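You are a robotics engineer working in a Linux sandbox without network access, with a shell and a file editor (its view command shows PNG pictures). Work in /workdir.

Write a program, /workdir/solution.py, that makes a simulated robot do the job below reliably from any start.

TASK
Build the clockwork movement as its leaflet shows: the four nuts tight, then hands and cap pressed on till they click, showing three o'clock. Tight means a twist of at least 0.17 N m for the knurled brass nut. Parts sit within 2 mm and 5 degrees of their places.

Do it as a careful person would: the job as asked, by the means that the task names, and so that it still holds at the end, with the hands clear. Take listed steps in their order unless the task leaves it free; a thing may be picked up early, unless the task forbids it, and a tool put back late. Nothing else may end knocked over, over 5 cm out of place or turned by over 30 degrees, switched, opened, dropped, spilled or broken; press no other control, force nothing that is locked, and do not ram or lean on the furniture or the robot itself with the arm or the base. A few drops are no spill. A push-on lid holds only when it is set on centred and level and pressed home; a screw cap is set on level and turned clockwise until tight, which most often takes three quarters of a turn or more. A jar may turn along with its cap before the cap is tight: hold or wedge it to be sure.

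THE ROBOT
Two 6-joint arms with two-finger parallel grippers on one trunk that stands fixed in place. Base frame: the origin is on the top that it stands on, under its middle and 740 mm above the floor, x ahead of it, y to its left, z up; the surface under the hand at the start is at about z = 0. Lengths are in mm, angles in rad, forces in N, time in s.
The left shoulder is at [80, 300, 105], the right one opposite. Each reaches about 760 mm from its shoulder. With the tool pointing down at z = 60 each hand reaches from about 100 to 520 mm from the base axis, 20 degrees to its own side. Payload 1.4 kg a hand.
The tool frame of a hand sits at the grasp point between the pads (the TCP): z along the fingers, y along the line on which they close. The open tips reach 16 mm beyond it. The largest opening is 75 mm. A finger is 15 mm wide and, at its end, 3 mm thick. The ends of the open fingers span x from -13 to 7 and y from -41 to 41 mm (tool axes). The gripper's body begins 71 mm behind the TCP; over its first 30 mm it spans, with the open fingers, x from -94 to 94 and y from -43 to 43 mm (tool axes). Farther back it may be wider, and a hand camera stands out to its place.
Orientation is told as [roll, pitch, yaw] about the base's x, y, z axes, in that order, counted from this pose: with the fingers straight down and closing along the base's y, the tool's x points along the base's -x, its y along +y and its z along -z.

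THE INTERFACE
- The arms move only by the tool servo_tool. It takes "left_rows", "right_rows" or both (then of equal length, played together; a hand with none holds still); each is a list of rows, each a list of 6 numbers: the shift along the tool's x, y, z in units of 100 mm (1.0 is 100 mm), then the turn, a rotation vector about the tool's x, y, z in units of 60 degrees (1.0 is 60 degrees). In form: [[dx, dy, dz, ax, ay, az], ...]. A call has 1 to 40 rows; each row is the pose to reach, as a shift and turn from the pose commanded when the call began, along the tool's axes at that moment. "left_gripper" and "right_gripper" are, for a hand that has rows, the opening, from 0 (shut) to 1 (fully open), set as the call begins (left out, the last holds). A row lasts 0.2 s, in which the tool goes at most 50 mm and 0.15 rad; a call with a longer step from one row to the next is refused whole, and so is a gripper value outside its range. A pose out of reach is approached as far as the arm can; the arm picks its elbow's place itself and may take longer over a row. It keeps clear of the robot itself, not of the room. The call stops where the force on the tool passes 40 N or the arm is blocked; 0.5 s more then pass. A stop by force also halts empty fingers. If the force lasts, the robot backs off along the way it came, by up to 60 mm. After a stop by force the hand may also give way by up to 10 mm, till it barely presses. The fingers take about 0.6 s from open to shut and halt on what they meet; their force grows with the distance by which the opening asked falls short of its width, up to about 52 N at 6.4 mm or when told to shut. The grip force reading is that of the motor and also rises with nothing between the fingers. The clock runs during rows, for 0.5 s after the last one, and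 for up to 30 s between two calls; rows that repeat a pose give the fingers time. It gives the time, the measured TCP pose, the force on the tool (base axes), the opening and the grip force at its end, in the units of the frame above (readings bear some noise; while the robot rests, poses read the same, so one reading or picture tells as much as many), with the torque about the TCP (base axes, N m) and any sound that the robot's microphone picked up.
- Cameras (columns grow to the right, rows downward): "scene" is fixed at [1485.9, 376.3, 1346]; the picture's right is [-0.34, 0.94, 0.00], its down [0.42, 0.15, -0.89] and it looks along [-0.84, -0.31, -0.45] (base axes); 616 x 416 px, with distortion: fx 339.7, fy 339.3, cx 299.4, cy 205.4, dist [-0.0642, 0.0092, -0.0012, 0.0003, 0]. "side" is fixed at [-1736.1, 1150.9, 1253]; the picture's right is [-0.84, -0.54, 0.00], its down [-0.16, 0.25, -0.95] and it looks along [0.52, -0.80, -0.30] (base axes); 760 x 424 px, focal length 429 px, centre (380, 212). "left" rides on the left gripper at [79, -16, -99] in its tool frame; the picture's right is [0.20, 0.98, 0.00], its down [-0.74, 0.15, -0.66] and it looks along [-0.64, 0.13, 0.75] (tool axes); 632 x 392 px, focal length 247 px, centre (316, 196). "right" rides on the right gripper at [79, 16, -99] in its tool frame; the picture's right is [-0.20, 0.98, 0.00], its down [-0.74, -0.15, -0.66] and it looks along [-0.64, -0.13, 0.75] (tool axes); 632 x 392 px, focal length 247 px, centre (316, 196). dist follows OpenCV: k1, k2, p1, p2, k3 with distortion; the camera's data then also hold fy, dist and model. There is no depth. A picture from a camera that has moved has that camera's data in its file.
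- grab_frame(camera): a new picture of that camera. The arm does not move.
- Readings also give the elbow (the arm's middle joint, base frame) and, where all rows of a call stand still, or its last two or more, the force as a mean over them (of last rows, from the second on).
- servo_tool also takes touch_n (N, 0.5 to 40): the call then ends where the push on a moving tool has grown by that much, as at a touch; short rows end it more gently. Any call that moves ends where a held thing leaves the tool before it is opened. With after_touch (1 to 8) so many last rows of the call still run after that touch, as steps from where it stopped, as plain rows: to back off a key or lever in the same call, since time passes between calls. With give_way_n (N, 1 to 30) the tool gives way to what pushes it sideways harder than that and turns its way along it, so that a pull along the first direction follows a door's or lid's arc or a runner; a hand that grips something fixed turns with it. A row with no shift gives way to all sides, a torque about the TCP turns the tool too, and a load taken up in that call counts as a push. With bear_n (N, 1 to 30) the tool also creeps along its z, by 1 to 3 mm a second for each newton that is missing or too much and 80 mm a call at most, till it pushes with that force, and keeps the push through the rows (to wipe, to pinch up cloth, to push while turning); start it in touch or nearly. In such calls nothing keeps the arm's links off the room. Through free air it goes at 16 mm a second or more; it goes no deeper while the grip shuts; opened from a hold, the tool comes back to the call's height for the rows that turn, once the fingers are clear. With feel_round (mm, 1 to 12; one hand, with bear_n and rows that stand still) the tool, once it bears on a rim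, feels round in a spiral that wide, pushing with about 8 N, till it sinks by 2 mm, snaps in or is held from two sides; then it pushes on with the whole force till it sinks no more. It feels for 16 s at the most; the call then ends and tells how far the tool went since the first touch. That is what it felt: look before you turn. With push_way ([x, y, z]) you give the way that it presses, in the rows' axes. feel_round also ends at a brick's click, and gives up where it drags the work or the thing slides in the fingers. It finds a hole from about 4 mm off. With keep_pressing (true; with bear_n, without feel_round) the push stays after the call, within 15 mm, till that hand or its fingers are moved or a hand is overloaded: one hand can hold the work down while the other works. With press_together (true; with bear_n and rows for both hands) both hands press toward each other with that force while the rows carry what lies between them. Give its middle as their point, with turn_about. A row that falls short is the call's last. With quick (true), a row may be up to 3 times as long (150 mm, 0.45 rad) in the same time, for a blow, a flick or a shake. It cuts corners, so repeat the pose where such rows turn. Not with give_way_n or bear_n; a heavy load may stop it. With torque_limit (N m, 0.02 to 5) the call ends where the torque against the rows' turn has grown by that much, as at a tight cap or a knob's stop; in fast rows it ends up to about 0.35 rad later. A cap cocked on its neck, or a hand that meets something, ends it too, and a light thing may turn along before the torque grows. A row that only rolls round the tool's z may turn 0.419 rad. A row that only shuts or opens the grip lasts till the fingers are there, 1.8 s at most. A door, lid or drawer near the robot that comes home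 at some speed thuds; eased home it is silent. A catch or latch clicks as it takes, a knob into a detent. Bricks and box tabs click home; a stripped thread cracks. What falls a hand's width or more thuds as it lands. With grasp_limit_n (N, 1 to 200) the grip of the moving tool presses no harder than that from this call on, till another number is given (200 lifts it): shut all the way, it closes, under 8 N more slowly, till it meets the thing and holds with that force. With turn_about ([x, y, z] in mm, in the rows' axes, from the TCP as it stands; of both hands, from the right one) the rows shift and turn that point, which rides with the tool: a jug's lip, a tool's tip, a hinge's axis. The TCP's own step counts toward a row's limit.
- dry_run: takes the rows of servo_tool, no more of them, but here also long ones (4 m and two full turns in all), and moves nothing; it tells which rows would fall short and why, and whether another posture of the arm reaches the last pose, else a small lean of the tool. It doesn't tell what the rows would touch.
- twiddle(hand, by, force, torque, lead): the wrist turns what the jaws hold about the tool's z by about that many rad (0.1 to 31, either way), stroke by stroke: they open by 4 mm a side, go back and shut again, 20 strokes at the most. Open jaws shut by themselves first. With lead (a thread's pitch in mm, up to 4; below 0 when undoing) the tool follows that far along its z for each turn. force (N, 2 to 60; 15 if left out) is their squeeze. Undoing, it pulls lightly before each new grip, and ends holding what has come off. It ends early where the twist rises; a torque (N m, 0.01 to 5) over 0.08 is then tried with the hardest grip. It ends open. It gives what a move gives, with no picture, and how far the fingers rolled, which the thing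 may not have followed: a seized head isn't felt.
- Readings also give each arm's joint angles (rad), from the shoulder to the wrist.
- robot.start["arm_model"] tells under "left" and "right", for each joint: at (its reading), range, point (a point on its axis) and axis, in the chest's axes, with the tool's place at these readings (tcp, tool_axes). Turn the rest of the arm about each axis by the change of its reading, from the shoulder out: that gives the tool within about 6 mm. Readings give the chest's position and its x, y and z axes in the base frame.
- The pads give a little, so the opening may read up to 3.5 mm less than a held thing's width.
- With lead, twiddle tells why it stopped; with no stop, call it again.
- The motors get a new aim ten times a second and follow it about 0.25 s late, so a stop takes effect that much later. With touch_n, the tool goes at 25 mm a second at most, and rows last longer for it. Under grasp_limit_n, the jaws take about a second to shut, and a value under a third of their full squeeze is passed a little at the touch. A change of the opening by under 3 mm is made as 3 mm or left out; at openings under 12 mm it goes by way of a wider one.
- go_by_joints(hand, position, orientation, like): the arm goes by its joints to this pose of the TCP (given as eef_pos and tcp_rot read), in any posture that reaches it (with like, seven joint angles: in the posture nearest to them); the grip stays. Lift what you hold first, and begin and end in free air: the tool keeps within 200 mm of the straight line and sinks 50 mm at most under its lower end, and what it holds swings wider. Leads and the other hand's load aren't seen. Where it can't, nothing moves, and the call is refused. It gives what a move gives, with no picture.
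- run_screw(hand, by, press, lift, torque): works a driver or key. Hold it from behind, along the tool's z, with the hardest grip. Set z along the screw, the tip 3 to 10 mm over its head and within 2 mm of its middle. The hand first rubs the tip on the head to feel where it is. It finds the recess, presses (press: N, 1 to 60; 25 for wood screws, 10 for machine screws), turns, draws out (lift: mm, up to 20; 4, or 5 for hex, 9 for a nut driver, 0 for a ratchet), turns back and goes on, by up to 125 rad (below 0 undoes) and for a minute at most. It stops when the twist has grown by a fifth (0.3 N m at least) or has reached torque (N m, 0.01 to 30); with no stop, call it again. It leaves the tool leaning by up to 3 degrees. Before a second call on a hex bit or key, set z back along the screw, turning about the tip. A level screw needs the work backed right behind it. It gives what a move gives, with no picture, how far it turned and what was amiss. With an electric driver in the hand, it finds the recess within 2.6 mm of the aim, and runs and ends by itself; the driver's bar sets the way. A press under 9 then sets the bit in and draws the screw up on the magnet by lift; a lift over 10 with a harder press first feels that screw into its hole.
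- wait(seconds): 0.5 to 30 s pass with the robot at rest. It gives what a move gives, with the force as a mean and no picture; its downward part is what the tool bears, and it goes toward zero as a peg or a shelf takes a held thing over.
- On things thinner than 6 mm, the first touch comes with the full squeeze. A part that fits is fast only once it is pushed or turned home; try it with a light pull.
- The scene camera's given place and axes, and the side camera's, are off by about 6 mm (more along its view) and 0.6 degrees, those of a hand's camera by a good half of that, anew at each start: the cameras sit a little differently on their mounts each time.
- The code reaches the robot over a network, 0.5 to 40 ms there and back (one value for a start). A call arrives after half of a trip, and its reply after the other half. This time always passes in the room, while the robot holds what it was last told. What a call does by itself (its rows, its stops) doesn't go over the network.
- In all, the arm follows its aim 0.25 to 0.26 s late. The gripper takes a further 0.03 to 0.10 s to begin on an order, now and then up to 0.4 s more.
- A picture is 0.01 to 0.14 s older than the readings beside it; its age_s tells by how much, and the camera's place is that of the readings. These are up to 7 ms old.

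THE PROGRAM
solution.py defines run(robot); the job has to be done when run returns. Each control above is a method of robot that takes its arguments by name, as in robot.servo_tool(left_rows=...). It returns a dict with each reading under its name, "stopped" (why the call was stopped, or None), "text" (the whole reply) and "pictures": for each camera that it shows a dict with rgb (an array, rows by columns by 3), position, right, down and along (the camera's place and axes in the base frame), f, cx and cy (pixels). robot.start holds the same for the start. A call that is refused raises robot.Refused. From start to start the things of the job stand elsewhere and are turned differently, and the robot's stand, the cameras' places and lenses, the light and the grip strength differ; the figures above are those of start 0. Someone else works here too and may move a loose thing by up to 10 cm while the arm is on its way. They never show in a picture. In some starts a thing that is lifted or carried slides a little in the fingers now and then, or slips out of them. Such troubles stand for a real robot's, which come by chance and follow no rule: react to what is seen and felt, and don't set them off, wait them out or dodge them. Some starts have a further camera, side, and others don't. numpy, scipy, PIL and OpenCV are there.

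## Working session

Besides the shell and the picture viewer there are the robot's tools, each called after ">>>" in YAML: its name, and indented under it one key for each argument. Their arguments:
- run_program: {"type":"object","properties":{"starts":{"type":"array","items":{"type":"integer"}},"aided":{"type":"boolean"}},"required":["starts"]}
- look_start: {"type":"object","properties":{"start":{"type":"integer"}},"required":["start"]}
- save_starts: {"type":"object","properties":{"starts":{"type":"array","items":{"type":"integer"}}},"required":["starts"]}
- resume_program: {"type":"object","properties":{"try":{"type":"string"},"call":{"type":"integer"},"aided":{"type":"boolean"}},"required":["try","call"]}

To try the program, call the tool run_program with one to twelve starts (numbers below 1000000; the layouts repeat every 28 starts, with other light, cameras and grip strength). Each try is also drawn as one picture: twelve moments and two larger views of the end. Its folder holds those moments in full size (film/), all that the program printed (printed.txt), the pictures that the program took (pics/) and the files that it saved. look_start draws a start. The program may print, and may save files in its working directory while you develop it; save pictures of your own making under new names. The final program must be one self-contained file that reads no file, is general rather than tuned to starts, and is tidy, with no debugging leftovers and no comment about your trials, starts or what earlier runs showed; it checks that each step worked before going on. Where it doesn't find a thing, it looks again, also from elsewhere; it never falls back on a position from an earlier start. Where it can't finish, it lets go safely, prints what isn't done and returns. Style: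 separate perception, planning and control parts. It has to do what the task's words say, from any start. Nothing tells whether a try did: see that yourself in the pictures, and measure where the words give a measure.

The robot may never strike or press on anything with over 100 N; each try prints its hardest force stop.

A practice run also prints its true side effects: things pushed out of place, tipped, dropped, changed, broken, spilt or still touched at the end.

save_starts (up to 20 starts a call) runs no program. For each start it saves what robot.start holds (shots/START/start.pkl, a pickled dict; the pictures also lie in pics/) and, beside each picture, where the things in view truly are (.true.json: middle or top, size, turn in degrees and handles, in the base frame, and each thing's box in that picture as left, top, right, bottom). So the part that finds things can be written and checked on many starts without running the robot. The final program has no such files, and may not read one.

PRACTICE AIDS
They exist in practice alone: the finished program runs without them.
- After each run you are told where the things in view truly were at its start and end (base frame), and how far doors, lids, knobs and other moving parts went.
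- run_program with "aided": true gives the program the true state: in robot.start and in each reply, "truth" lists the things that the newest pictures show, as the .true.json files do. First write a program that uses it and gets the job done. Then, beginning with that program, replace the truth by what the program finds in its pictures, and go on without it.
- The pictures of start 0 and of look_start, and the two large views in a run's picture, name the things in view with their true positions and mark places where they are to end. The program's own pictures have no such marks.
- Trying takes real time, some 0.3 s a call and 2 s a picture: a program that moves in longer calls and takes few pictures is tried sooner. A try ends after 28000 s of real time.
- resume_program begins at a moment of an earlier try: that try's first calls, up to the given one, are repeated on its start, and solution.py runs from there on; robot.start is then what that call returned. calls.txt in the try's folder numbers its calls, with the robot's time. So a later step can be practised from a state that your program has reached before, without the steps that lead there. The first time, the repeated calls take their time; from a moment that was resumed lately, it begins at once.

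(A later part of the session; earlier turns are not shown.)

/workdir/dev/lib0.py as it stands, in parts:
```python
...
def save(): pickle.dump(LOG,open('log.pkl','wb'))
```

```bash
cd /workdir; ls runs/004_start4 runs/004_start4/*/; head -c 5000 runs/004_start4/printed.txt; cat runs/004_start4/calls.txt | cut -c1-300 | head
```

```text
runs/004_start4:
calls.txt
film
film.png
log.pkl
pics
printed.txt
solution.py

runs/004_start4/film/:
00_0s.png
01_0s.png
02_5s.png
03_5s.png
04_5s.png
05_11s.png
06_11s.png
07_17s.png
08_17s.png
09_17s.png
10_18s.png
11_18s.png

runs/004_start4/pics/:
000_left.json
000_left.png
000_right.json
000_right.png
000_scene.json
000_scene.png
000_side.json
000_side.png
002_left.json
002_left.png
004_left.json
004_left.png
006_left.json
006_left.png
008_left.json
008_left.png
011_left.json
011_left.png
013_left.json
013_left.png
015_left.json
015_left.png
017_left.json
017_left.png
019_left.json
019_left.png
024_right.json
024_right.png
026_right.json
026_right.png
029_right.json
029_right.png
031_right.json
031_right.png
left go [380 250 200] [0. 0. 0.] -> [389.7 274.1 152.2] [-0.005, 0.016, -0.004] None [-0.3, 0.2, -0.5] [0.066, 0.431, 0.0, 1.194, 1.532, 1.564, 0.065] []
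time_s: 0.9
left_eef_pos: [389.7, 274.1, 152.2]
left_tcp_rot: [-0.005, 0.016, -0.004]
left_contact_force: [-0.3, 0.2, -0.5]
left_moment: [0.02, 0.02, -0.04]
left_width: 75.0
left_finger_force: 0.1
left_joint angles: [0.066, 0.431, 0.0, 1.194, 1.532, 1.564, 0.065]
left_elbow: [189.9, 291.0, 345.1]
left hand out of reach, approached as far as the arm can: row 2 (row 2: joint 4 at its end (1 is at the shoulder); short by 19.0 mm and 0.0 rad)
right_eef_pos: [395.1, -296.3, 124.0]
right_tcp_rot: [0.005, 0.042, -0.002]
right_contact_force: [0.3, -0.3, -0.3]
right_moment: [0.01, -0.03, 0.02]
right_width: 75.0
right_finger_force: 0.1
right_joint angles: [0.007, 0.461, 0.0, 1.267, 1.456, 1.566, 0.009]
right_elbow: [198.0, -298.9, 341.1]
left joints allow a turn about the tool's z of: [2.094, -2.094]
chest position: [-0.1, -0.0, 105.0]
chest axes: [[1.0, 0.0, 0.0], [0.0, 1.0, 0.0], [0.0, 0.0, 1.0]]
head pan, tilt: [0.031, 1.119]
['stopped', 'text', 'time_s', 'left_eef_pos', 'left_tcp_rot', 'left_contact_force', 'left_moment', 'left_width', 'left_finger_force', 'left_joint angles', 'left_elbow', 'left hand out of reach, approached as far as the arm can', 'right_eef_pos', 'right_tcp_rot', 'right_contact_force', 'right_moment', 'right_width', 'right_finger_force', 'right_joint angles', 'right_elbow', "left joints allow a turn about the tool's z of", 'chest position', 'chest axes', 'head pan, tilt', 'truth', 'pictures']
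taken
['stopped', 'text', 'taken', 'truth', 'pictures']
left go [440 230 230] [ 0.   -0.35  0.  ] -> [447.8 253.7 183.9] [-0.007, -0.34, -0.004] None [0.2, 0.4, 0.9] [0.12, 0.349, 0.0, 1.173, 1.281, 1.602, 0.11] []
left go [440 160 230] [ 0.   -0.35  0.  ] -> [448.1 184.3 187.1] [-0.011, -0.351, -0.003] None [-1.2, 0.2, -0.9] [0.297, 0.412, 0.0, 1.072, 1.319, 1.662, 0.278] []
left go [440  95 230] [ 0.   -0.35  0.  ] -> [448.  119.4 187. ] [-0.011, -0.353, -0.003] None [-1.2, -0.2, -0.1] [0.449, 0.543, 0.0, 0.873, 1.401, 1.709, 0.421] []
left go [440  30 230] [ 0.   -0.35  0.  ] -> [450.6  69.6 187.2] [-0.019, -0.363, 0.0] None [-3.1, 1.5, -2.3] [0.546, 0.716, 0.0, 0.581, 1.522, 1.74, 0.517] []
left go [410  30 160] [ 0.   -0.35  0.  ] -> [417.7  71.1 113. ] [-0.003, -0.339, -0.003] None [2.0, -1.6, 0.5] [0.586, 0.473, 0.0, 1.276, 1.105, 1.752, 0.555] []
left go [410  95 160] [ 0.   -0.35  0.  ] -> [417.5 136.  112.6] [0.005, -0.342, 0.0] None [0.7, -1.2, 0.3] [0.449, 0.332, 0.0, 1.478, 1.023, 1.723, 0.426] []
left go [410 160 160] [ 0.   -0.35  0.  ] -> [418.2 201.  112. ] [0.004, -0.34, 0.0] None [1.9, 0.2, 0.7] [0.283, 0.237, 0.0, 1.604, 0.972, 1.669, 0.267] []
left go [410 230 160] [ 0.   -0.35  0.  ] -> [418.2 270.9 112.3] [0.002, -0.34, 0.002] None [0.0, -0.1, 0.0] [0.086, 0.187, 0.0, 1.667, 0.949, 1.602, 0.082] []
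left go [330 250 220] [0. 0. 0.] -> [337.6 291.2 173.8] [0.002, -0.005, 0.001] None [-1.2, 0.5, -2.0] [0.028, 0.204, 0.0, 1.405, 1.527, 1.573, 0.03] []
right go [ 380 -200  230] [0. 0. 0.] -> [ 391.9 -274.5  144. ] [0.004, 0.035, 0.0] None [1.1, 0.6, -0.8] [0.065, 0.454, 0.0, 1.196, 1.525, 1.564, 0.065] []
right go [440 -60 230] [ 0.   -0.35  0.  ] -> [ 450.5 -134.7  146.8] [0.005, -0.318, 0.003] None [-0.4, -0.3, -0.6] [0.408, 0.499, 0.0, 1.101, 1.246, 1.689, 0.386] []
right go [440   0 230] [ 0.   -0.35  0.  ] -> [450.8 -73.9 147.7] [0.009, -0.323, 0.004] None [-0.2, -0.1, -0.1] [0.534, 0.649, 0.0, 0.859, 1.349, 1.724, 0.508] []
right go [410 -60 160] [ 0.   -0.35  0.  ] -> [ 419.7 -132.6   75.1] [-0.002, -0.321, 0.0] None [0.5, 0.0, 0.9] [0.449, 0.374, 0.0, 1.569, 0.909, 1.71, 0.429] []
right go [410   0 160] [ 0.   -0.35  0.  ] -> [418.3 -73.6  77. ] [0.009, -0.323, 0.002] None [-0.6, -1.1, -0.5] [0.574, 0.48, 0.0, 1.408, 0.976, 1.737, 0.548] []
1 0.9 s servo_tool
2 1.0 s grab_frame
3 2.3 s servo_tool
4 2.3 s grab_frame
5 3.4 s servo_tool
6 3.4 s grab_frame
7 4.5 s servo_tool
8 4.5 s grab_frame
9 5.5 s servo_tool
10 5.5 s grab_frame
```

```bash
cd /workdir; cat > dev/mont.py <<'EOF'
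import sys,glob
from PIL import Image, ImageDraw
def mont(files,out,cols=2,scale=1.0,rot=True):
    ims=[Image.open(f).convert('RGB') for f in files]
    if rot: ims=[i.rotate(180) for i in ims]
    w=max(i.width for i in ims); h=max(i.height for i in ims)
    w=int(w*scale);h=int(h*scale)
    rows=(len(ims)+cols-1)//cols
    M=Image.new('RGB',(w*cols,h*rows))
    for k,(i,f) in enumerate(zip(ims,files)):
        i=i.resize((int(i.width*scale),int(i.height*scale)),Image.LANCZOS)
        ImageDraw.Draw(i).text((3,3),f.split('/')[-1],fill=(255,0,255))
        M.paste(i,((k%cols)*w,(k//cols)*h))
    M.save(out)
if __name__=='__main__':
    mont(sys.argv[5:],sys.argv[1],int(sys.argv[2]),float(sys.argv[3]),sys.argv[4]=='r')
EOF
P=runs/004_start4/pics; python3 dev/mont.py /tmp/a.png 3 1 r $P/004_left.png $P/006_left.png $P/008_left.png $P/011_left.png $P/013_left.png $P/015_left.png $P/017_left.png $P/026_right.png $P/031_right.png
```

```text
(no output)
```

View /tmp/a.png

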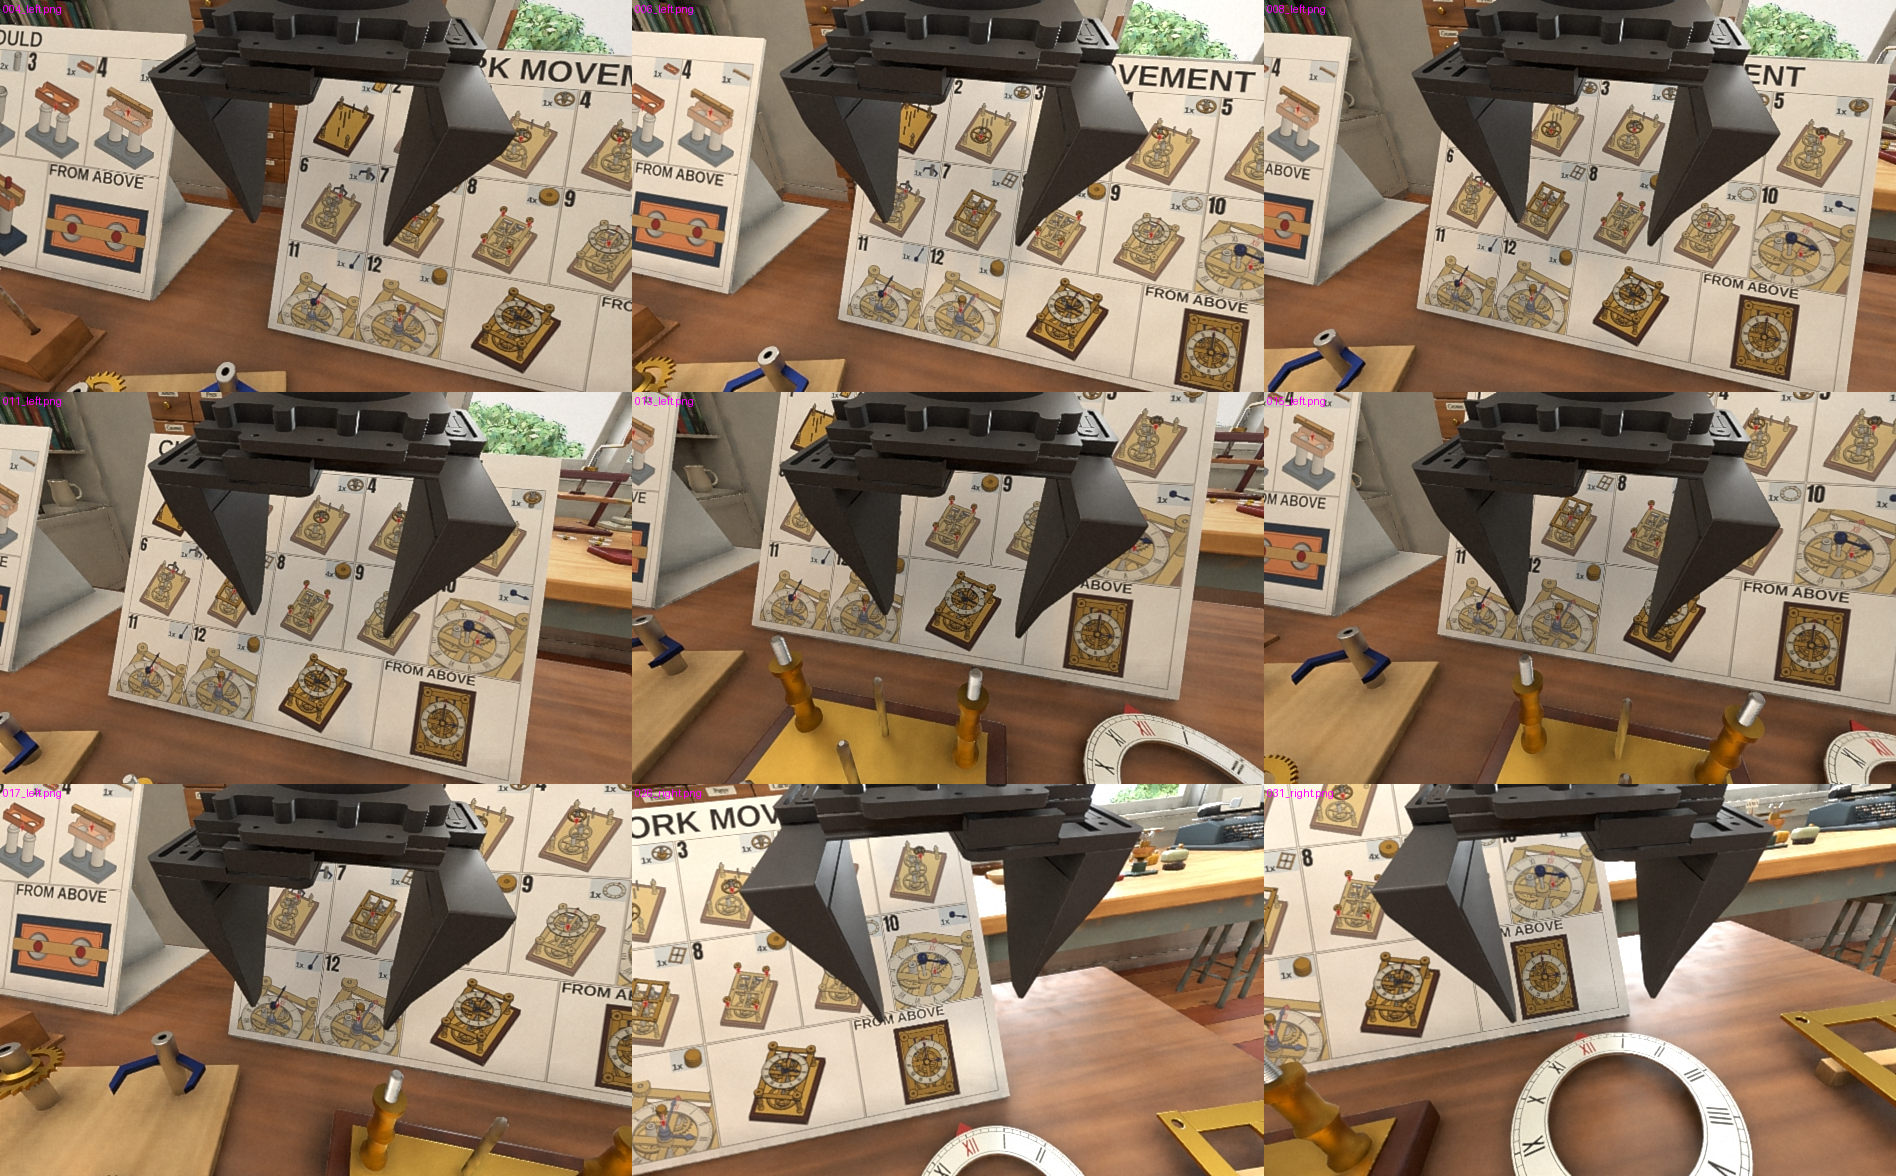

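```bash
cd /workdir; cat > dev/kin.py <<'EOF'
import numpy as np, pickle
from scipy.spatial.transform import Rotation as Rot
R0 = np.diag([-1.0, 1.0, -1.0])
def rpy(r=0,p=0,y=0): return Rot.from_euler('xyz',[r,p,y]).as_matrix() @ R0
def to_rpy(R): return Rot.from_matrix(R @ R0.T).as_euler('xyz')
def rotm(w):
    a=np.linalg.norm(w)
    if a<1e-12: return np.eye(3)
    k=w/a; K=np.array([[0,-k[2],k[1]],[k[2],0,-k[0]],[-k[1],k[0],0]])
    return np.eye(3)+np.sin(a)*K+(1-np.cos(a))*K@K
class Kin:
    def __init__(s,start,side):
        m=start['arm_model'][side]; idx=[0,1,3,4,5,6]; s.idx=idx
        s.q0=np.array(m['at'])[idx]; s.rng=np.array(m['range'])[idx]
        c=np.array(start['chest position'])
        s.pt=np.array(m['point'])[idx]+c; s.ax=np.array(m['axis'])[idx]; s.ax/=np.linalg.norm(s.ax,axis=1)[:,None]
        s.tcp=np.array(m['tcp'])+c; s.R=Rot.from_matrix(np.array(m['tool_axes']).T).as_matrix()
    def fk(s,q,full=False):
        R=np.eye(3); t=np.zeros(3); P=[];A=[]
        for i in range(6):
            P.append(R@s.pt[i]+t); A.append(R@s.ax[i])
            Ri=rotm(s.ax[i]*(q[i]-s.q0[i])); t=R@(s.pt[i]-Ri@s.pt[i])+t; R=R@Ri
        p=R@s.tcp+t; R=R@s.R
        if full: return p,R,np.array(P),np.array(A)
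        return p,R
    def ik(s,p,R,q=None):
        q=s.q0.copy() if q is None else np.array(q,float)
        for it in range(60):
            p1,R1,P,A=s.fk(q,True)
            e=np.r_[(p-p1)/300,Rot.from_matrix(R@R1.T).as_rotvec()]
            if np.linalg.norm(e)<1e-5: break
            J=np.r_[np.cross(A,p1-P).T/300,A.T]
            d=np.linalg.solve(J.T@J+1e-4*np.eye(6),J.T@e)
            q+=d*min(1,0.3/np.abs(d).max())
        margin=np.minimum(q-s.rng[:,0],s.rng[:,1]-q)
        return q,(margin.min() if np.linalg.norm(e)<1e-3 else -9)
if __name__=='__main__':
    st=pickle.load(open('/workdir/shots/4/start.pkl','rb'))
    k=Kin(st,'left')
    for pitch in (0,-0.1,-0.2):
        print('pitch',pitch)
        for r in range(100,620,30):
            zs=[z for z in range(-10,400,4) if k.ik(np.array([60+r,300,z]),rpy(0,pitch,0))[1]>0]
            print(r,(min(zs),max(zs)) if zs else None, end='; ')
        print()
    for e in pickle.load(open('/workdir/runs/004_start4/log.pkl','rb')):
        m=e['move']; k=Kin(st,e['side']); q=np.array(m[e['side']+'_joint angles'])[k.idx]; p,R=k.fk(q)
        print(np.round(p-m[e['side']+'_eef_pos'],2),np.round(to_rpy(R)-m[e['side']+'_tcp_rot'],4))
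EOF
python3 dev/kin.py
```

```text
pitch 0
100 (-10, 146); 130 (-10, 162); 160 (-10, 170); 190 (-10, 178); 220 (-10, 178); 250 (-10, 178); 280 (-10, 170); 310 (-10, 162); 340 (-10, 150); 370 (-10, 134); 400 (-10, 110); 430 (-10, 78); 460 (-10, 30); 490 None; 520 None; 550 None; 580 None; 610 None; 
pitch -0.1
100 (-10, 158); 130 (-10, 174); 160 (-10, 186); 190 (-10, 194); 220 (-10, 198); 250 (-10, 198); 280 (-10, 198); 310 (-10, 190); 340 (-10, 178); 370 (-10, 166); 400 (-10, 146); 430 (-10, 118); 460 (-10, 82); 490 (-10, 22); 520 None; 550 None; 580 None; 610 None; 
pitch -0.2
100 (-10, 170); 130 (-10, 190); 160 (-10, 206); 190 (-10, 214); 220 (-10, 218); 250 (-10, 222); 280 (-10, 222); 310 (-10, 218); 340 (-10, 210); 370 (-10, 198); 400 (-10, 178); 430 (-10, 158); 460 (-10, 126); 490 (-10, 82); 520 (-10, 6); 550 None; 580 None; 610 None; 
[-0.19  0.13 -0.27] [-0.0008 -0.0002  0.0031]
[ 0.01 -0.09 -0.18] [-0.0007  0.0001  0.0007]
[-0.33  0.27 -0.26] [0.0018 0.0009 0.0013]
[-0.19 -0.63 -0.31] [-0.001   0.0014 -0.0001]
[ 0.1   0.64 -0.27] [-0.0002  0.0006  0.0022]
[ 0.06 -0.03  0.21] [ 0.0002  0.0005 -0.0011]
[-0.08 -0.21  0.32] [ 0.0013 -0.0009 -0.0003]
[-0.14 -0.19  0.6 ] [ 0.0005 -0.0024 -0.0004]
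[ 0.08 -0.19  0.  ] [ 0.0002  0.     -0.001 ]
[-0.01  0.03  0.34] [0.0003 0.0005 0.0004]
[-0.38 -0.15  0.19] [-0.      0.0011 -0.0015]
[-0.05  0.39 -0.12] [-0.0004  0.0007 -0.    ]
[-0.14 -0.64 -0.04] [-0.0018  0.0008 -0.0005]
```

```bash
cd /workdir; cat > dev/lib1.py <<'EOF'
import numpy as np, pickle, time
from scipy.spatial.transform import Rotation as Rot
R0 = np.diag([-1.0, 1.0, -1.0])
def rpy(r=0,p=0,y=0): return Rot.from_euler('xyz',[r,p,y]).as_matrix() @ R0
def to_rpy(R): return Rot.from_matrix(R @ R0.T).as_euler('xyz')
def rotm(w):
    a=np.linalg.norm(w)
    if a<1e-12: return np.eye(3)
    k=w/a; K=np.array([[0,-k[2],k[1]],[k[2],0,-k[0]],[-k[1],k[0],0]])
    return np.eye(3)+np.sin(a)*K+(1-np.cos(a))*K@K
def rotv(R): return Rot.from_matrix(R).as_rotvec()
class Kin:
    def __init__(s,start,side):
        m=start['arm_model'][side]; idx=[0,1,3,4,5,6]; s.idx=idx
        s.q0=np.array(m['at'])[idx]; s.rng=np.array(m['range'])[idx]
        c=np.array(start['chest position'])
        s.pt=np.array(m['point'])[idx]+c; s.ax=np.array(m['axis'])[idx]; s.ax/=np.linalg.norm(s.ax,axis=1)[:,None]
        s.tcp=np.array(m['tcp'])+c; s.R=Rot.from_matrix(np.array(m['tool_axes']).T).as_matrix()
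    def fk(s,q,full=False):
        R=np.eye(3); t=np.zeros(3); P=[];A=[]
        for i in range(6):
            P.append(R@s.pt[i]+t); A.append(R@s.ax[i])
            Ri=rotm(s.ax[i]*(q[i]-s.q0[i])); t=R@(s.pt[i]-Ri@s.pt[i])+t; R=R@Ri
        p=R@s.tcp+t; R=R@s.R
        if full: return p,R,np.array(P),np.array(A)
        return p,R
    def ik(s,p,R,q=None):
        q=s.q0.copy() if q is None else np.array(q,float)
        for it in range(40):
            p1,R1,P,A=s.fk(q,True)
            e=np.r_[(p-p1)/300,rotv(R@R1.T)]
            if np.linalg.norm(e)<1e-5: break
            J=np.r_[np.cross(A,p1-P).T/300,A.T]
            d=np.linalg.solve(J.T@J+1e-4*np.eye(6),J.T@e)
            q+=d*min(1,0.4/np.abs(d).max())
        margin=np.minimum(q-s.rng[:,0],s.rng[:,1]-q)
        return q,(margin.min() if np.linalg.norm(e)<1e-3 else -9)
LOG=[]
class Arm:
    def __init__(s, robot, side):
        s.robot, s.side = robot, side; s.kin=Kin(robot.start,side)
        s.take(robot.start); s.cp, s.cR = s.p.copy(), s.R.copy()
    def take(s, r):
        s.r=r
        s.p=np.array(r[s.side+'_eef_pos']); s.R=rpy(*r[s.side+'_tcp_rot']); s.q=np.array(r[s.side+'_joint angles'])[s.kin.idx]
    def rows(s,poses):
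        return [list(np.r_[s.cR.T@(p-s.cp)/100,rotv(s.cR.T@R)/(np.pi/3)]) for p,R in poses]
    def play(s,poses,quiet=False,**kw):
        for i in range(0,len(poses),40):
            ps=poses[i:i+40]
            r=s.robot.servo_tool(**{s.side+'_rows':s.rows(ps)},**kw)
            s.take(r); s.cp,s.cR=ps[-1]
            short=[v for k,v in r.items() if 'out of reach' in k]
            if not quiet: print(s.side,'cmd',np.round(s.cp,1),np.round(to_rpy(s.cR),3),'err',np.round(s.p-s.cp,1),np.round(rotv(s.R@s.cR.T),3),r['stopped'],r[s.side+'_contact_force'],s.q,short)
            if short or r['stopped']: s.cp,s.cR=s.p.copy(),s.R.copy(); break
        return r
    def go(s, p, R, step=35., astep=0.12, hold=1, **kw):
        p=np.array(p,float); w=rotv(s.cR.T@R)
        n=int(max(1,np.ceil(np.linalg.norm(p-s.cp)/step),np.ceil(np.linalg.norm(w)/astep)))
        poses=[(s.cp+(p-s.cp)*k/n,s.cR@rotm(w*k/n)) for k in range(1,n+1)]
        return s.play(poses+[poses[-1]]*hold,**kw)
    def goq(s,q,**kw):
        q0=s.kin.ik(s.cp,s.cR,s.q)[0]; n=1
        while True:
            poses=[s.kin.fk(q0+(q-q0)*k/n) for k in range(n+1)]
            if all(np.linalg.norm(a[0]-b[0])<40 and np.linalg.norm(rotv(a[1].T@b[1]))<0.13 for a,b in zip(poses,poses[1:])): break
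            n+=1
        return s.play(poses[1:]+[poses[-1]]*2,**kw)
    def sync(s,p,R):
        r=s.robot.go_by_joints(hand=s.side,position=list(map(float,p)),orientation=list(map(float,to_rpy(R))),like=list(s.r[s.side+'_joint angles']))
        s.take(r); s.cp,s.cR=np.array(p,float),R
        print(s.side,'sync err',np.round(s.p-s.cp,1),np.round(rotv(s.R@s.cR.T),3),r['time_s'])
    def snap(s,name=''):
        r=s.robot.grab_frame(camera=s.side)
        LOG.append(dict(name=name,side=s.side,move=s.r,reply=r,cp=s.cp,cR=s.cR))
        return r
def save(): pickle.dump(LOG,open('log.pkl','wb'))
EOF
cat > dev/plan_survey.py <<'EOF'
import sys,json; sys.path.insert(0,'/workdir/dev')
from lib1 import *
st=pickle.load(open('/workdir/shots/4/start.pkl','rb'))
T={}
for c in ('scene','side','left'):
    for t in json.load(open(f'/workdir/shots/4/pics/000_{c}.true.json'))['things']: T[t['name']+str(t['centre'])]=t
boxes=[t for t in T.values() if 'leaflet' not in t['name']]
boxes+= [dict(centre=[411,510,66],size=[40,100,132],yaw=0),dict(centre=[-20,0,300],size=[100,100,700],yaw=0),dict(centre=[60,300,60],size=[110,110,160],yaw=0),dict(centre=[60,-300,60],size=[110,110,160],yaw=0)]
HP=np.array([[x,y,z] for z,xs,ys in ((16,(-13,7),(-41,41)),(-10,(-15,15),(-48,48)),(-35,(-25,25),(-58,58)),(-71,(-45,0,45),(-55,0,55)),(-80,(70,100),(-35,0,35)),(-120,(-45,110),(-45,45))) for x in xs for y in ys],float)
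def clear(k,q):
    p,R,P,A=k.fk(q,True); pts=p+HP@R.T; rad=np.zeros(len(pts))
    arm=np.array([P[2],(P[2]+P[3])/2,P[3],P[4],P[5]]); pts=np.r_[pts,arm]; rad=np.r_[rad,[45]*5]
    d=pts[:,2]-rad
    for b in boxes:
        l=(pts-b['centre'])@rotm(np.array([0,0,np.radians(b['yaw'])]))
        d=np.minimum(d,np.linalg.norm(np.maximum(np.abs(l)-np.array(b['size'])/2,0),axis=1)-rad)
    dl=np.maximum(np.maximum((477+pts[:,2]*0.25-pts[:,0])*0.97,pts[:,2]-265),-115-pts[:,1])-rad
    return min(d.min(),dl.min())
def cam(side):
    pc=st['pictures'][side]; p=np.array(st[side+'_eef_pos']); R=rpy(*st[side+'_tcp_rot'])
    return R.T@(pc['position']-p),R.T@np.c_[pc['right'],pc['down'],pc['along']]
def view(side,target,dist,az,el,px=(316,85)):
    k=K[side]; ct,cR=cam(side)
    ray=np.array([(px[0]-316)/246.9,(px[1]-196)/246.9,1]); ray/=np.linalg.norm(ray); rt=cR@ray
    for dd in (0,15,30,50,80):
        u=np.array([np.cos(el)*np.cos(az),np.cos(el)*np.sin(az),np.sin(el)]); c=np.array(target)+u*(dist+dd)
        B=Rot.align_vectors([-u],[rt])[0].as_matrix(); best=None
        for a in np.arange(0,6.28,0.2):
            R=rotm(u*a)@B; p=c-R@ct
            if R[2,2]>-0.1: continue
            q,m=k.ik(p,R)
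            if m<0.08 or abs(q[4]-1.57)>1.1: continue
            cl=clear(k,q)
            if cl<24: continue
            sc=-R[2,2]+min(cl,40)/100
            if best is None or sc>best[0]: best=(sc,q)
        if best: return best[1]
K={s:Kin(st,s) for s in ('left','right')}
def path(side,qa,qb):
    k=K[side]
    def ok(a,b): return all(clear(k,a+(b-a)*t)>20 for t in np.linspace(0,1,16)[1:-1])
    if ok(qa,qb): return [qb]
    def up(q): u=q.copy(); u[1]=0.2;u[2]=1.1;u[3]=1.3; return u
    for via in ([up((qa+qb)/2)],[up(qa),up(qb)]):
        w=[qa]+via+[qb]
        if all(ok(a,b) for a,b in zip(w,w[1:])): return w[1:]
    return None
def tour(side,views):
    out=[]; q=K[side].q0
    for name,a in views:
        v=view(side,*a)
        if v is None: print('no view',name,a); continue
        w=path(side,q,v)
        if w is None: print('no path',name); continue
        out.append((name,[list(np.round(x,4).tolist()) for x in w])); q=v
    home=np.array([-0.2,0.2,1.3,1.4,1.57,0]); out.append((None,[x.tolist() for x in path(side,q,home)]))
    return out
if __name__=='__main__':
    r=np.radians
    L=[('bp',([307,107,50],200,r(az),r(el),(316,100))) for az,el in ((90,45),(130,45),(180,40),(220,45),(250,55),(200,70),(140,65),(100,70),(150,88))]
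    L+=[('bp',([307,107,70],140,r(az),r(el))) for az,el in ((90,25),(135,25),(180,25),(180,50),(120,50))]
    L+=[('pil',([232,157,105],90,r(az),r(el))) for az,el in ((120,25),(180,50))]
    for n,t in (('great',[210,303,40]),('minute',[293,372,40]),('small',[316,281,40]),('escape',[377,391,40]),('anchor',[398,304,40])):
        L+=[(n,(t,100,r(az),r(el))) for az,el in ((180,80),(180,45),(120,30),(240,25),(270,55))]
    L+=[('leaf',([477+z*0.3,y,z],110,r(180),r(35),(316,120))) for z in (190,120) for y in (260,180,100)]
    Rr=[('fp',([338,-268,20],150,r(az),r(el),(316,100))) for az,el in ((180,85),(180,55),(180,25),(120,50),(90,25),(240,50),(270,25),(270,60))]
    Rr+=[('dial',([394,-79,5],120,r(az),r(el),(316,100))) for az,el in ((200,85),(200,55),(200,25),(260,25),(300,50))]
    for n,t in (('hour',[244,-126,5]),('min',[230,-10,5]),('cap',[203,-88,5]),('nut',[208,-200,5])):
        Rr+=[(n,(t,100,r(az),r(el))) for az,el in ((230,85),(230,50),(270,25),(320,45),(180,35))]
    Rr+=[('bp',([307,107,50],200,r(az),r(el),(316,100))) for az,el in ((270,35),(240,30),(270,55))]
    Rr+=[('leaf',([477+z*0.3,y,z],110,r(200),r(35),(316,120))) for z in (190,120,50) for y in (-60,20)]
    out={'left':tour('left',L),'right':tour('right',Rr)}
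    print(len(out['left']),len(out['right']))
    open('/workdir/solution.py','w').write(open('/workdir/dev/lib1.py').read()+f'\nTOUR={out!r}\n'+'''
def run(robot):
    for side in TOUR:
        A=Arm(robot,side); A.sync([380,300 if side=='left' else -300,135],rpy(0,-0.05,0))
        for name,w in TOUR[side]:
            for q in w: A.goq(np.array(q))
            if name: A.snap(name)
    save()
''')
EOF
python3 dev/plan_survey.py
```

```text
no view bp ([307, 107, 50], 200, np.float64(3.839724354387525), np.float64(0.7853981633974483), (316, 100))
no view bp ([307, 107, 50], 200, np.float64(4.363323129985824), np.float64(0.9599310885968813), (316, 100))
no view bp ([307, 107, 70], 140, np.float64(1.5707963267948966), np.float64(0.4363323129985824))
no view bp ([307, 107, 70], 140, np.float64(2.356194490192345), np.float64(0.4363323129985824))
no view bp ([307, 107, 70], 140, np.float64(3.141592653589793), np.float64(0.4363323129985824))
no view great ([210, 303, 40], 100, np.float64(3.141592653589793), np.float64(0.7853981633974483))
no view great ([210, 303, 40], 100, np.float64(2.0943951023931953), np.float64(0.5235987755982988))
no view great ([210, 303, 40], 100, np.float64(4.1887902047863905), np.float64(0.4363323129985824))
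no view minute ([293, 372, 40], 100, np.float64(2.0943951023931953), np.float64(0.5235987755982988))
no view minute ([293, 372, 40], 100, np.float64(4.1887902047863905), np.float64(0.4363323129985824))
no view small ([316, 281, 40], 100, np.float64(4.1887902047863905), np.float64(0.4363323129985824))
no path escape
no view escape ([377, 391, 40], 100, np.float64(2.0943951023931953), np.float64(0.5235987755982988))
no view escape ([377, 391, 40], 100, np.float64(4.1887902047863905), np.float64(0.4363323129985824))
no path escape
no path anchor
no path anchor
no path anchor
no view anchor ([398, 304, 40], 100, np.float64(4.1887902047863905), np.float64(0.4363323129985824))
no path anchor
no path leaf
no path leaf
no path leaf
no path leaf
no view leaf ([513.0, 180, 120], 110, np.float64(3.141592653589793), np.float64(0.6108652381980153), (316, 120))
no view leaf ([513.0, 100, 120], 110, np.float64(3.141592653589793), np.float64(0.6108652381980153), (316, 120))
no view fp ([338, -268, 20], 150, np.float64(1.5707963267948966), np.float64(0.4363323129985824), (316, 100))
no path min
no view min ([230, -10, 5], 100, np.float64(5.585053606381854), np.float64(0.7853981633974483))
no view min ([230, -10, 5], 100, np.float64(3.141592653589793), np.float64(0.6108652381980153))
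no path cap
no view nut ([208, -200, 5], 100, np.float64(4.014257279586958), np.float64(0.8726646259971648))
no view nut ([208, -200, 5], 100, np.float64(3.141592653589793), np.float64(0.6108652381980153))
no path bp
no view leaf ([513.0, 20, 120], 110, np.float64(3.490658503988659), np.float64(0.6108652381980153), (316, 120))
no view leaf ([492.0, -60, 50], 110, np.float64(3.490658503988659), np.float64(0.6108652381980153), (316, 120))
no view leaf ([492.0, 20, 50], 110, np.float64(3.490658503988659), np.float64(0.6108652381980153), (316, 120))
22 32
```

```bash
cd /workdir; python3 - <<'EOF'
s=open('dev/plan_survey.py').read()
s=s.replace("""    return None
def tour""","""    rng=np.random.default_rng(0)
    def lift(q):
        out=[]
        for t in range(60):
            u=q+np.array([0,-0.15,-0.15,-0.1,0,0])+rng.normal(0,0.2,6)
            if np.all(u>k.rng[:,0]+0.08) and np.all(u<k.rng[:,1]-0.08) and clear(k,u)>55 and ok(q,u): out.append(u)
            if len(out)>4: break
        return out
    for a in lift(qa):
        for b in lift(qb):
            if ok(a,b): return [a,b,qb]
    return None
def tour""")
s=s.replace("for y in (260,180,100)]","for y in (260,180,100)]+[('leaf',([477+z*0.3,y,z],120,r(180),r(60),(316,100))) for z in (120,50) for y in (260,180,100)]")
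s=s.replace("for y in (-60,20)]","for y in (-60,20)]+[('leaf',([477+z*0.3,y,z],120,r(200),r(55),(316,100))) for z in (120,50) for y in (-60,20)]")
open('dev/plan_survey.py','w').write(s)
EOF
python3 dev/plan_survey.py | cut -c1-30 | grep -v "no view"
```

```text
35 38
```

>>> run_program:
  starts: [4]
  aided: true

```text
start 4: the program ran to its end; ended at 302 s after 186 calls; force stops 0; side effects: none; picture: runs/005_start4/film.png
truly, at the start (base frame, mm): clock back plate middle [307.0, 107.0, 59.0], turned -89.0 degrees; great wheel middle [210.0, 303.0, 37.0], turned -76.0 degrees; minute wheel middle [293.0, 372.0, 37.0], turned -76.0 degrees; small wheel middle [316.0, 281.0, 37.0], turned -76.0 degrees; escape wheel middle [377.0, 391.0, 37.0], turned -76.0 degrees; blue steel anchor middle [398.0, 304.0, 37.0], turned -76.0 degrees; clock front plate middle [338.0, -268.0, 21.0], turned -94.0 degrees; clock dial middle [394.0, -79.0, 6.0], turned -78.0 degrees; knurled brass nut middle [130.0, -8.0, 7.0], turned -111.0 degrees; knurled brass nut middle [154.0, -124.0, 7.0], turned -81.0 degrees; knurled brass nut middle [208.0, -200.0, 7.0], turned -117.0 degrees; knurled brass nut middle [121.0, -223.0, 7.0], turned -52.0 degrees; short hour hand middle [244.0, -126.0, 5.0], turned -80.0 degrees; long minute hand middle [230.0, -10.0, 4.0], turned -76.0 degrees; domed brass cap middle [203.0, -88.0, 6.0], turned -125.0 degrees; plate rest middle [338.0, -268.0, 7.0], turned -94.0 degrees
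truly, at the end (base frame, mm): clock back plate middle [307.0, 107.0, 59.0], turned -89.0 degrees; great wheel middle [210.0, 303.0, 37.0], turned -76.0 degrees; minute wheel middle [293.0, 372.0, 37.0], turned -76.0 degrees; small wheel middle [316.0, 281.0, 37.0], turned -76.0 degrees; escape wheel middle [377.0, 391.0, 37.0], turned -76.0 degrees; blue steel anchor middle [397.0, 304.0, 37.0], turned -76.0 degrees; clock front plate middle [338.0, -268.0, 21.0], turned -94.0 degrees; clock dial middle [394.0, -79.0, 6.0], turned -78.0 degrees; knurled brass nut middle [130.0, -8.0, 7.0], turned -111.0 degrees; knurled brass nut middle [154.0, -124.0, 7.0], turned -81.0 degrees; knurled brass nut middle [208.0, -200.0, 7.0], turned -117.0 degrees; knurled brass nut middle [121.0, -223.0, 7.0], turned -52.0 degrees; short hour hand middle [244.0, -126.0, 5.0], turned -80.0 degrees; long minute hand middle [230.0, -10.0, 4.0], turned -76.0 degrees; domed brass cap middle [203.0, -88.0, 6.0], turned -125.0 degrees; wick pin middle [411.0, 487.0, 66.0], turned -90.0 degrees
t cmd [437.3 -99.8 289.5] [ 0.803 -0.964 -0.127] err [ 0.   0.5 -0.6] [-0.004 -0.005  0.001] None [-0.2, -0.7, -0.4] [ 0.302 -0.101  1.691  0.429  1.141  0.258] []
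right cmd [282.2  10.9 142.8] [ 0.567 -0.596  0.503] err [ 1.5 -0.1  1. ] [ 0.007 -0.003 -0.003] None [0.4, -0.7, 0.4] [ 0.745 -0.026  1.953  0.506  1.148  0.222] []
right cmd [276.6  14.6 260.5] [-0.037 -0.579  1.392] err [-0.2 -0.2 -0.9] [ 0.008  0.002 -0.006] None [-1.0, -0.6, -1.0] [ 0.915  0.19   1.119  1.286  1.347 -0.396] []
right cmd [291.2  64.8 178.2] [-0.261 -0.176  2.139] err [-0.3 -1.1  1.3] [ 0.006  0.003 -0.003] None [1.7, -0.3, 0.6] [ 1.084  0.45   1.068  1.306  1.546 -1.025] []
right cmd [475.7 -46.8 234.1] [-0.91   0.227  1.577] err [ 0.   1.4 -1.9] [0.    0.006 0.002] None [-0.1, 0.6, 1.1] [ 0.843  0.457  1.19   0.881  2.313 -1.093] []
right cmd [ 395.9 -109.1  332.9] [-0.887  0.252  1.582] err [ 2.1  1.  -3.7] [0.001 0.005 0.005] None [0.5, -0.1, -0.4] [ 0.892  0.199  1.115  1.283  2.337 -1.038] []
right cmd [475.7  33.2 234.1] [-0.91   0.227  1.577] err [ 0.  -1.8  5.2] [ 0.012 -0.006  0.001] None [0.7, 0.3, 1.0] [ 0.949  0.925  0.353  1.319  2.372 -0.969] []
right cmd [ 391.3 -105.9  325.6] [-0.883  0.146  1.525] err [ 1.4  1.8 -6.7] [-0.02   0.007  0.006] None [-0.4, -1.6, -2.6] [ 0.901  0.202  1.126  1.285  2.321 -0.922] []
right cmd [458.8 -47.5 169.2] [-0.846  0.076  1.471] err [-0.4  0.6  2.7] [-0.003 -0.004  0.   ] None [-0.5, 0.8, 0.1] [ 0.85   0.442  1.377  0.782  2.267 -0.859] []
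right cmd [457.6 -41.7 148. ] [-0.507  0.694  2.37 ] err [ 0.6 -0.5 -3.1] [-0.003  0.004 -0.01 ] None [1.0, 0.9, -0.6] [ 0.855  0.305  1.772  0.48   2.203 -1.89 ] []
right cmd [457.6  38.3 148. ] [-0.507  0.694  2.37 ] err [ 0.1 -0.7 -0.6] [ 0.001 -0.003 -0.001] None [0.0, -1.4, 0.6] [ 0.974  0.552  1.396  0.674  2.26  -1.772] []
right cmd [437.1 -35.4 116.4] [-0.579  0.359  1.837] err [-0.1  1.8 -2.9] [-0.009 -0.001  0.003] None [-0.4, 0.8, 0.1] [ 0.894  0.515  1.443  0.855  2.169 -1.159] []
right cmd [394.2 -88.2 315.7] [-0.751  0.234  1.787] err [ 1.3  0.7 -2.4] [-0.001  0.004 -0.001] None [-0.1, -0.8, -1.0] [ 0.887  0.204  1.103  1.297  2.161 -1.159] []
right cmd [ 430.9 -375.1  258.5] [ 0.001 -0.541 -0.2  ] err [ 0.3 -0.2 -0.6] [-0.006  0.002  0.004] None [-1.1, 0.2, 0.2] [-0.199  0.201  1.103  1.299  1.574 -0.005] []
right cmd [ 380.7 -364.9  197.1] [ 0.001 -0.241 -0.2  ] err [ 0.6  1.  -0.3] [-0.003 -0.003  0.002] None [2.6, -0.9, 2.4] [-0.195  0.197  1.306  1.395  1.573  0.002] []
```

```bash
cd /workdir; cat > dev/showlog.py <<'EOF'
import sys,pickle,numpy as np
from PIL import Image, ImageDraw
def upright(e):
    pc=e['reply']['pictures'][e['side']]
    im=Image.fromarray(pc['rgb'])
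    return im.rotate(180)
def show(run,sel,out,cols=3,scale=1):
    L=pickle.load(open(f'/workdir/runs/{run}/log.pkl','rb'))
    es=[(i,e) for i,e in enumerate(L) if e['name'] in sel or str(i) in sel]
    w,h=int(632*scale),int(392*scale); rows=(len(es)+cols-1)//cols
    M=Image.new('RGB',(w*cols,h*rows))
    for k,(i,e) in enumerate(es):
        im=upright(e).resize((w,h),Image.LANCZOS); ImageDraw.Draw(im).text((3,3),f"{i} {e['name']}",fill=(255,0,255),font_size=16)
        M.paste(im,((k%cols)*w,(k//cols)*h))
    M.save(out)
if __name__=='__main__': show(sys.argv[1],sys.argv[2].split(','),sys.argv[3],int(sys.argv[4]),float(sys.argv[5]))
EOF
python3 dev/showlog.py 005_start4 bp,pil /tmp/a.png 3 1;  python3 dev/showlog.py 005_start4 great,minute,small,escape,anchor /tmp/b.png 3 1; grep -E "sync" runs/005_start4/printed.txt; grep -c "short" runs/005_start4/printed.txt
```

```text
left sync err [ 0.5 -1.1 -1.3] [-0.005  0.008 -0.   ] 0.8
right sync err [0.6 1.1 0. ] [ 0.002  0.001 -0.004] 141.6
0
```

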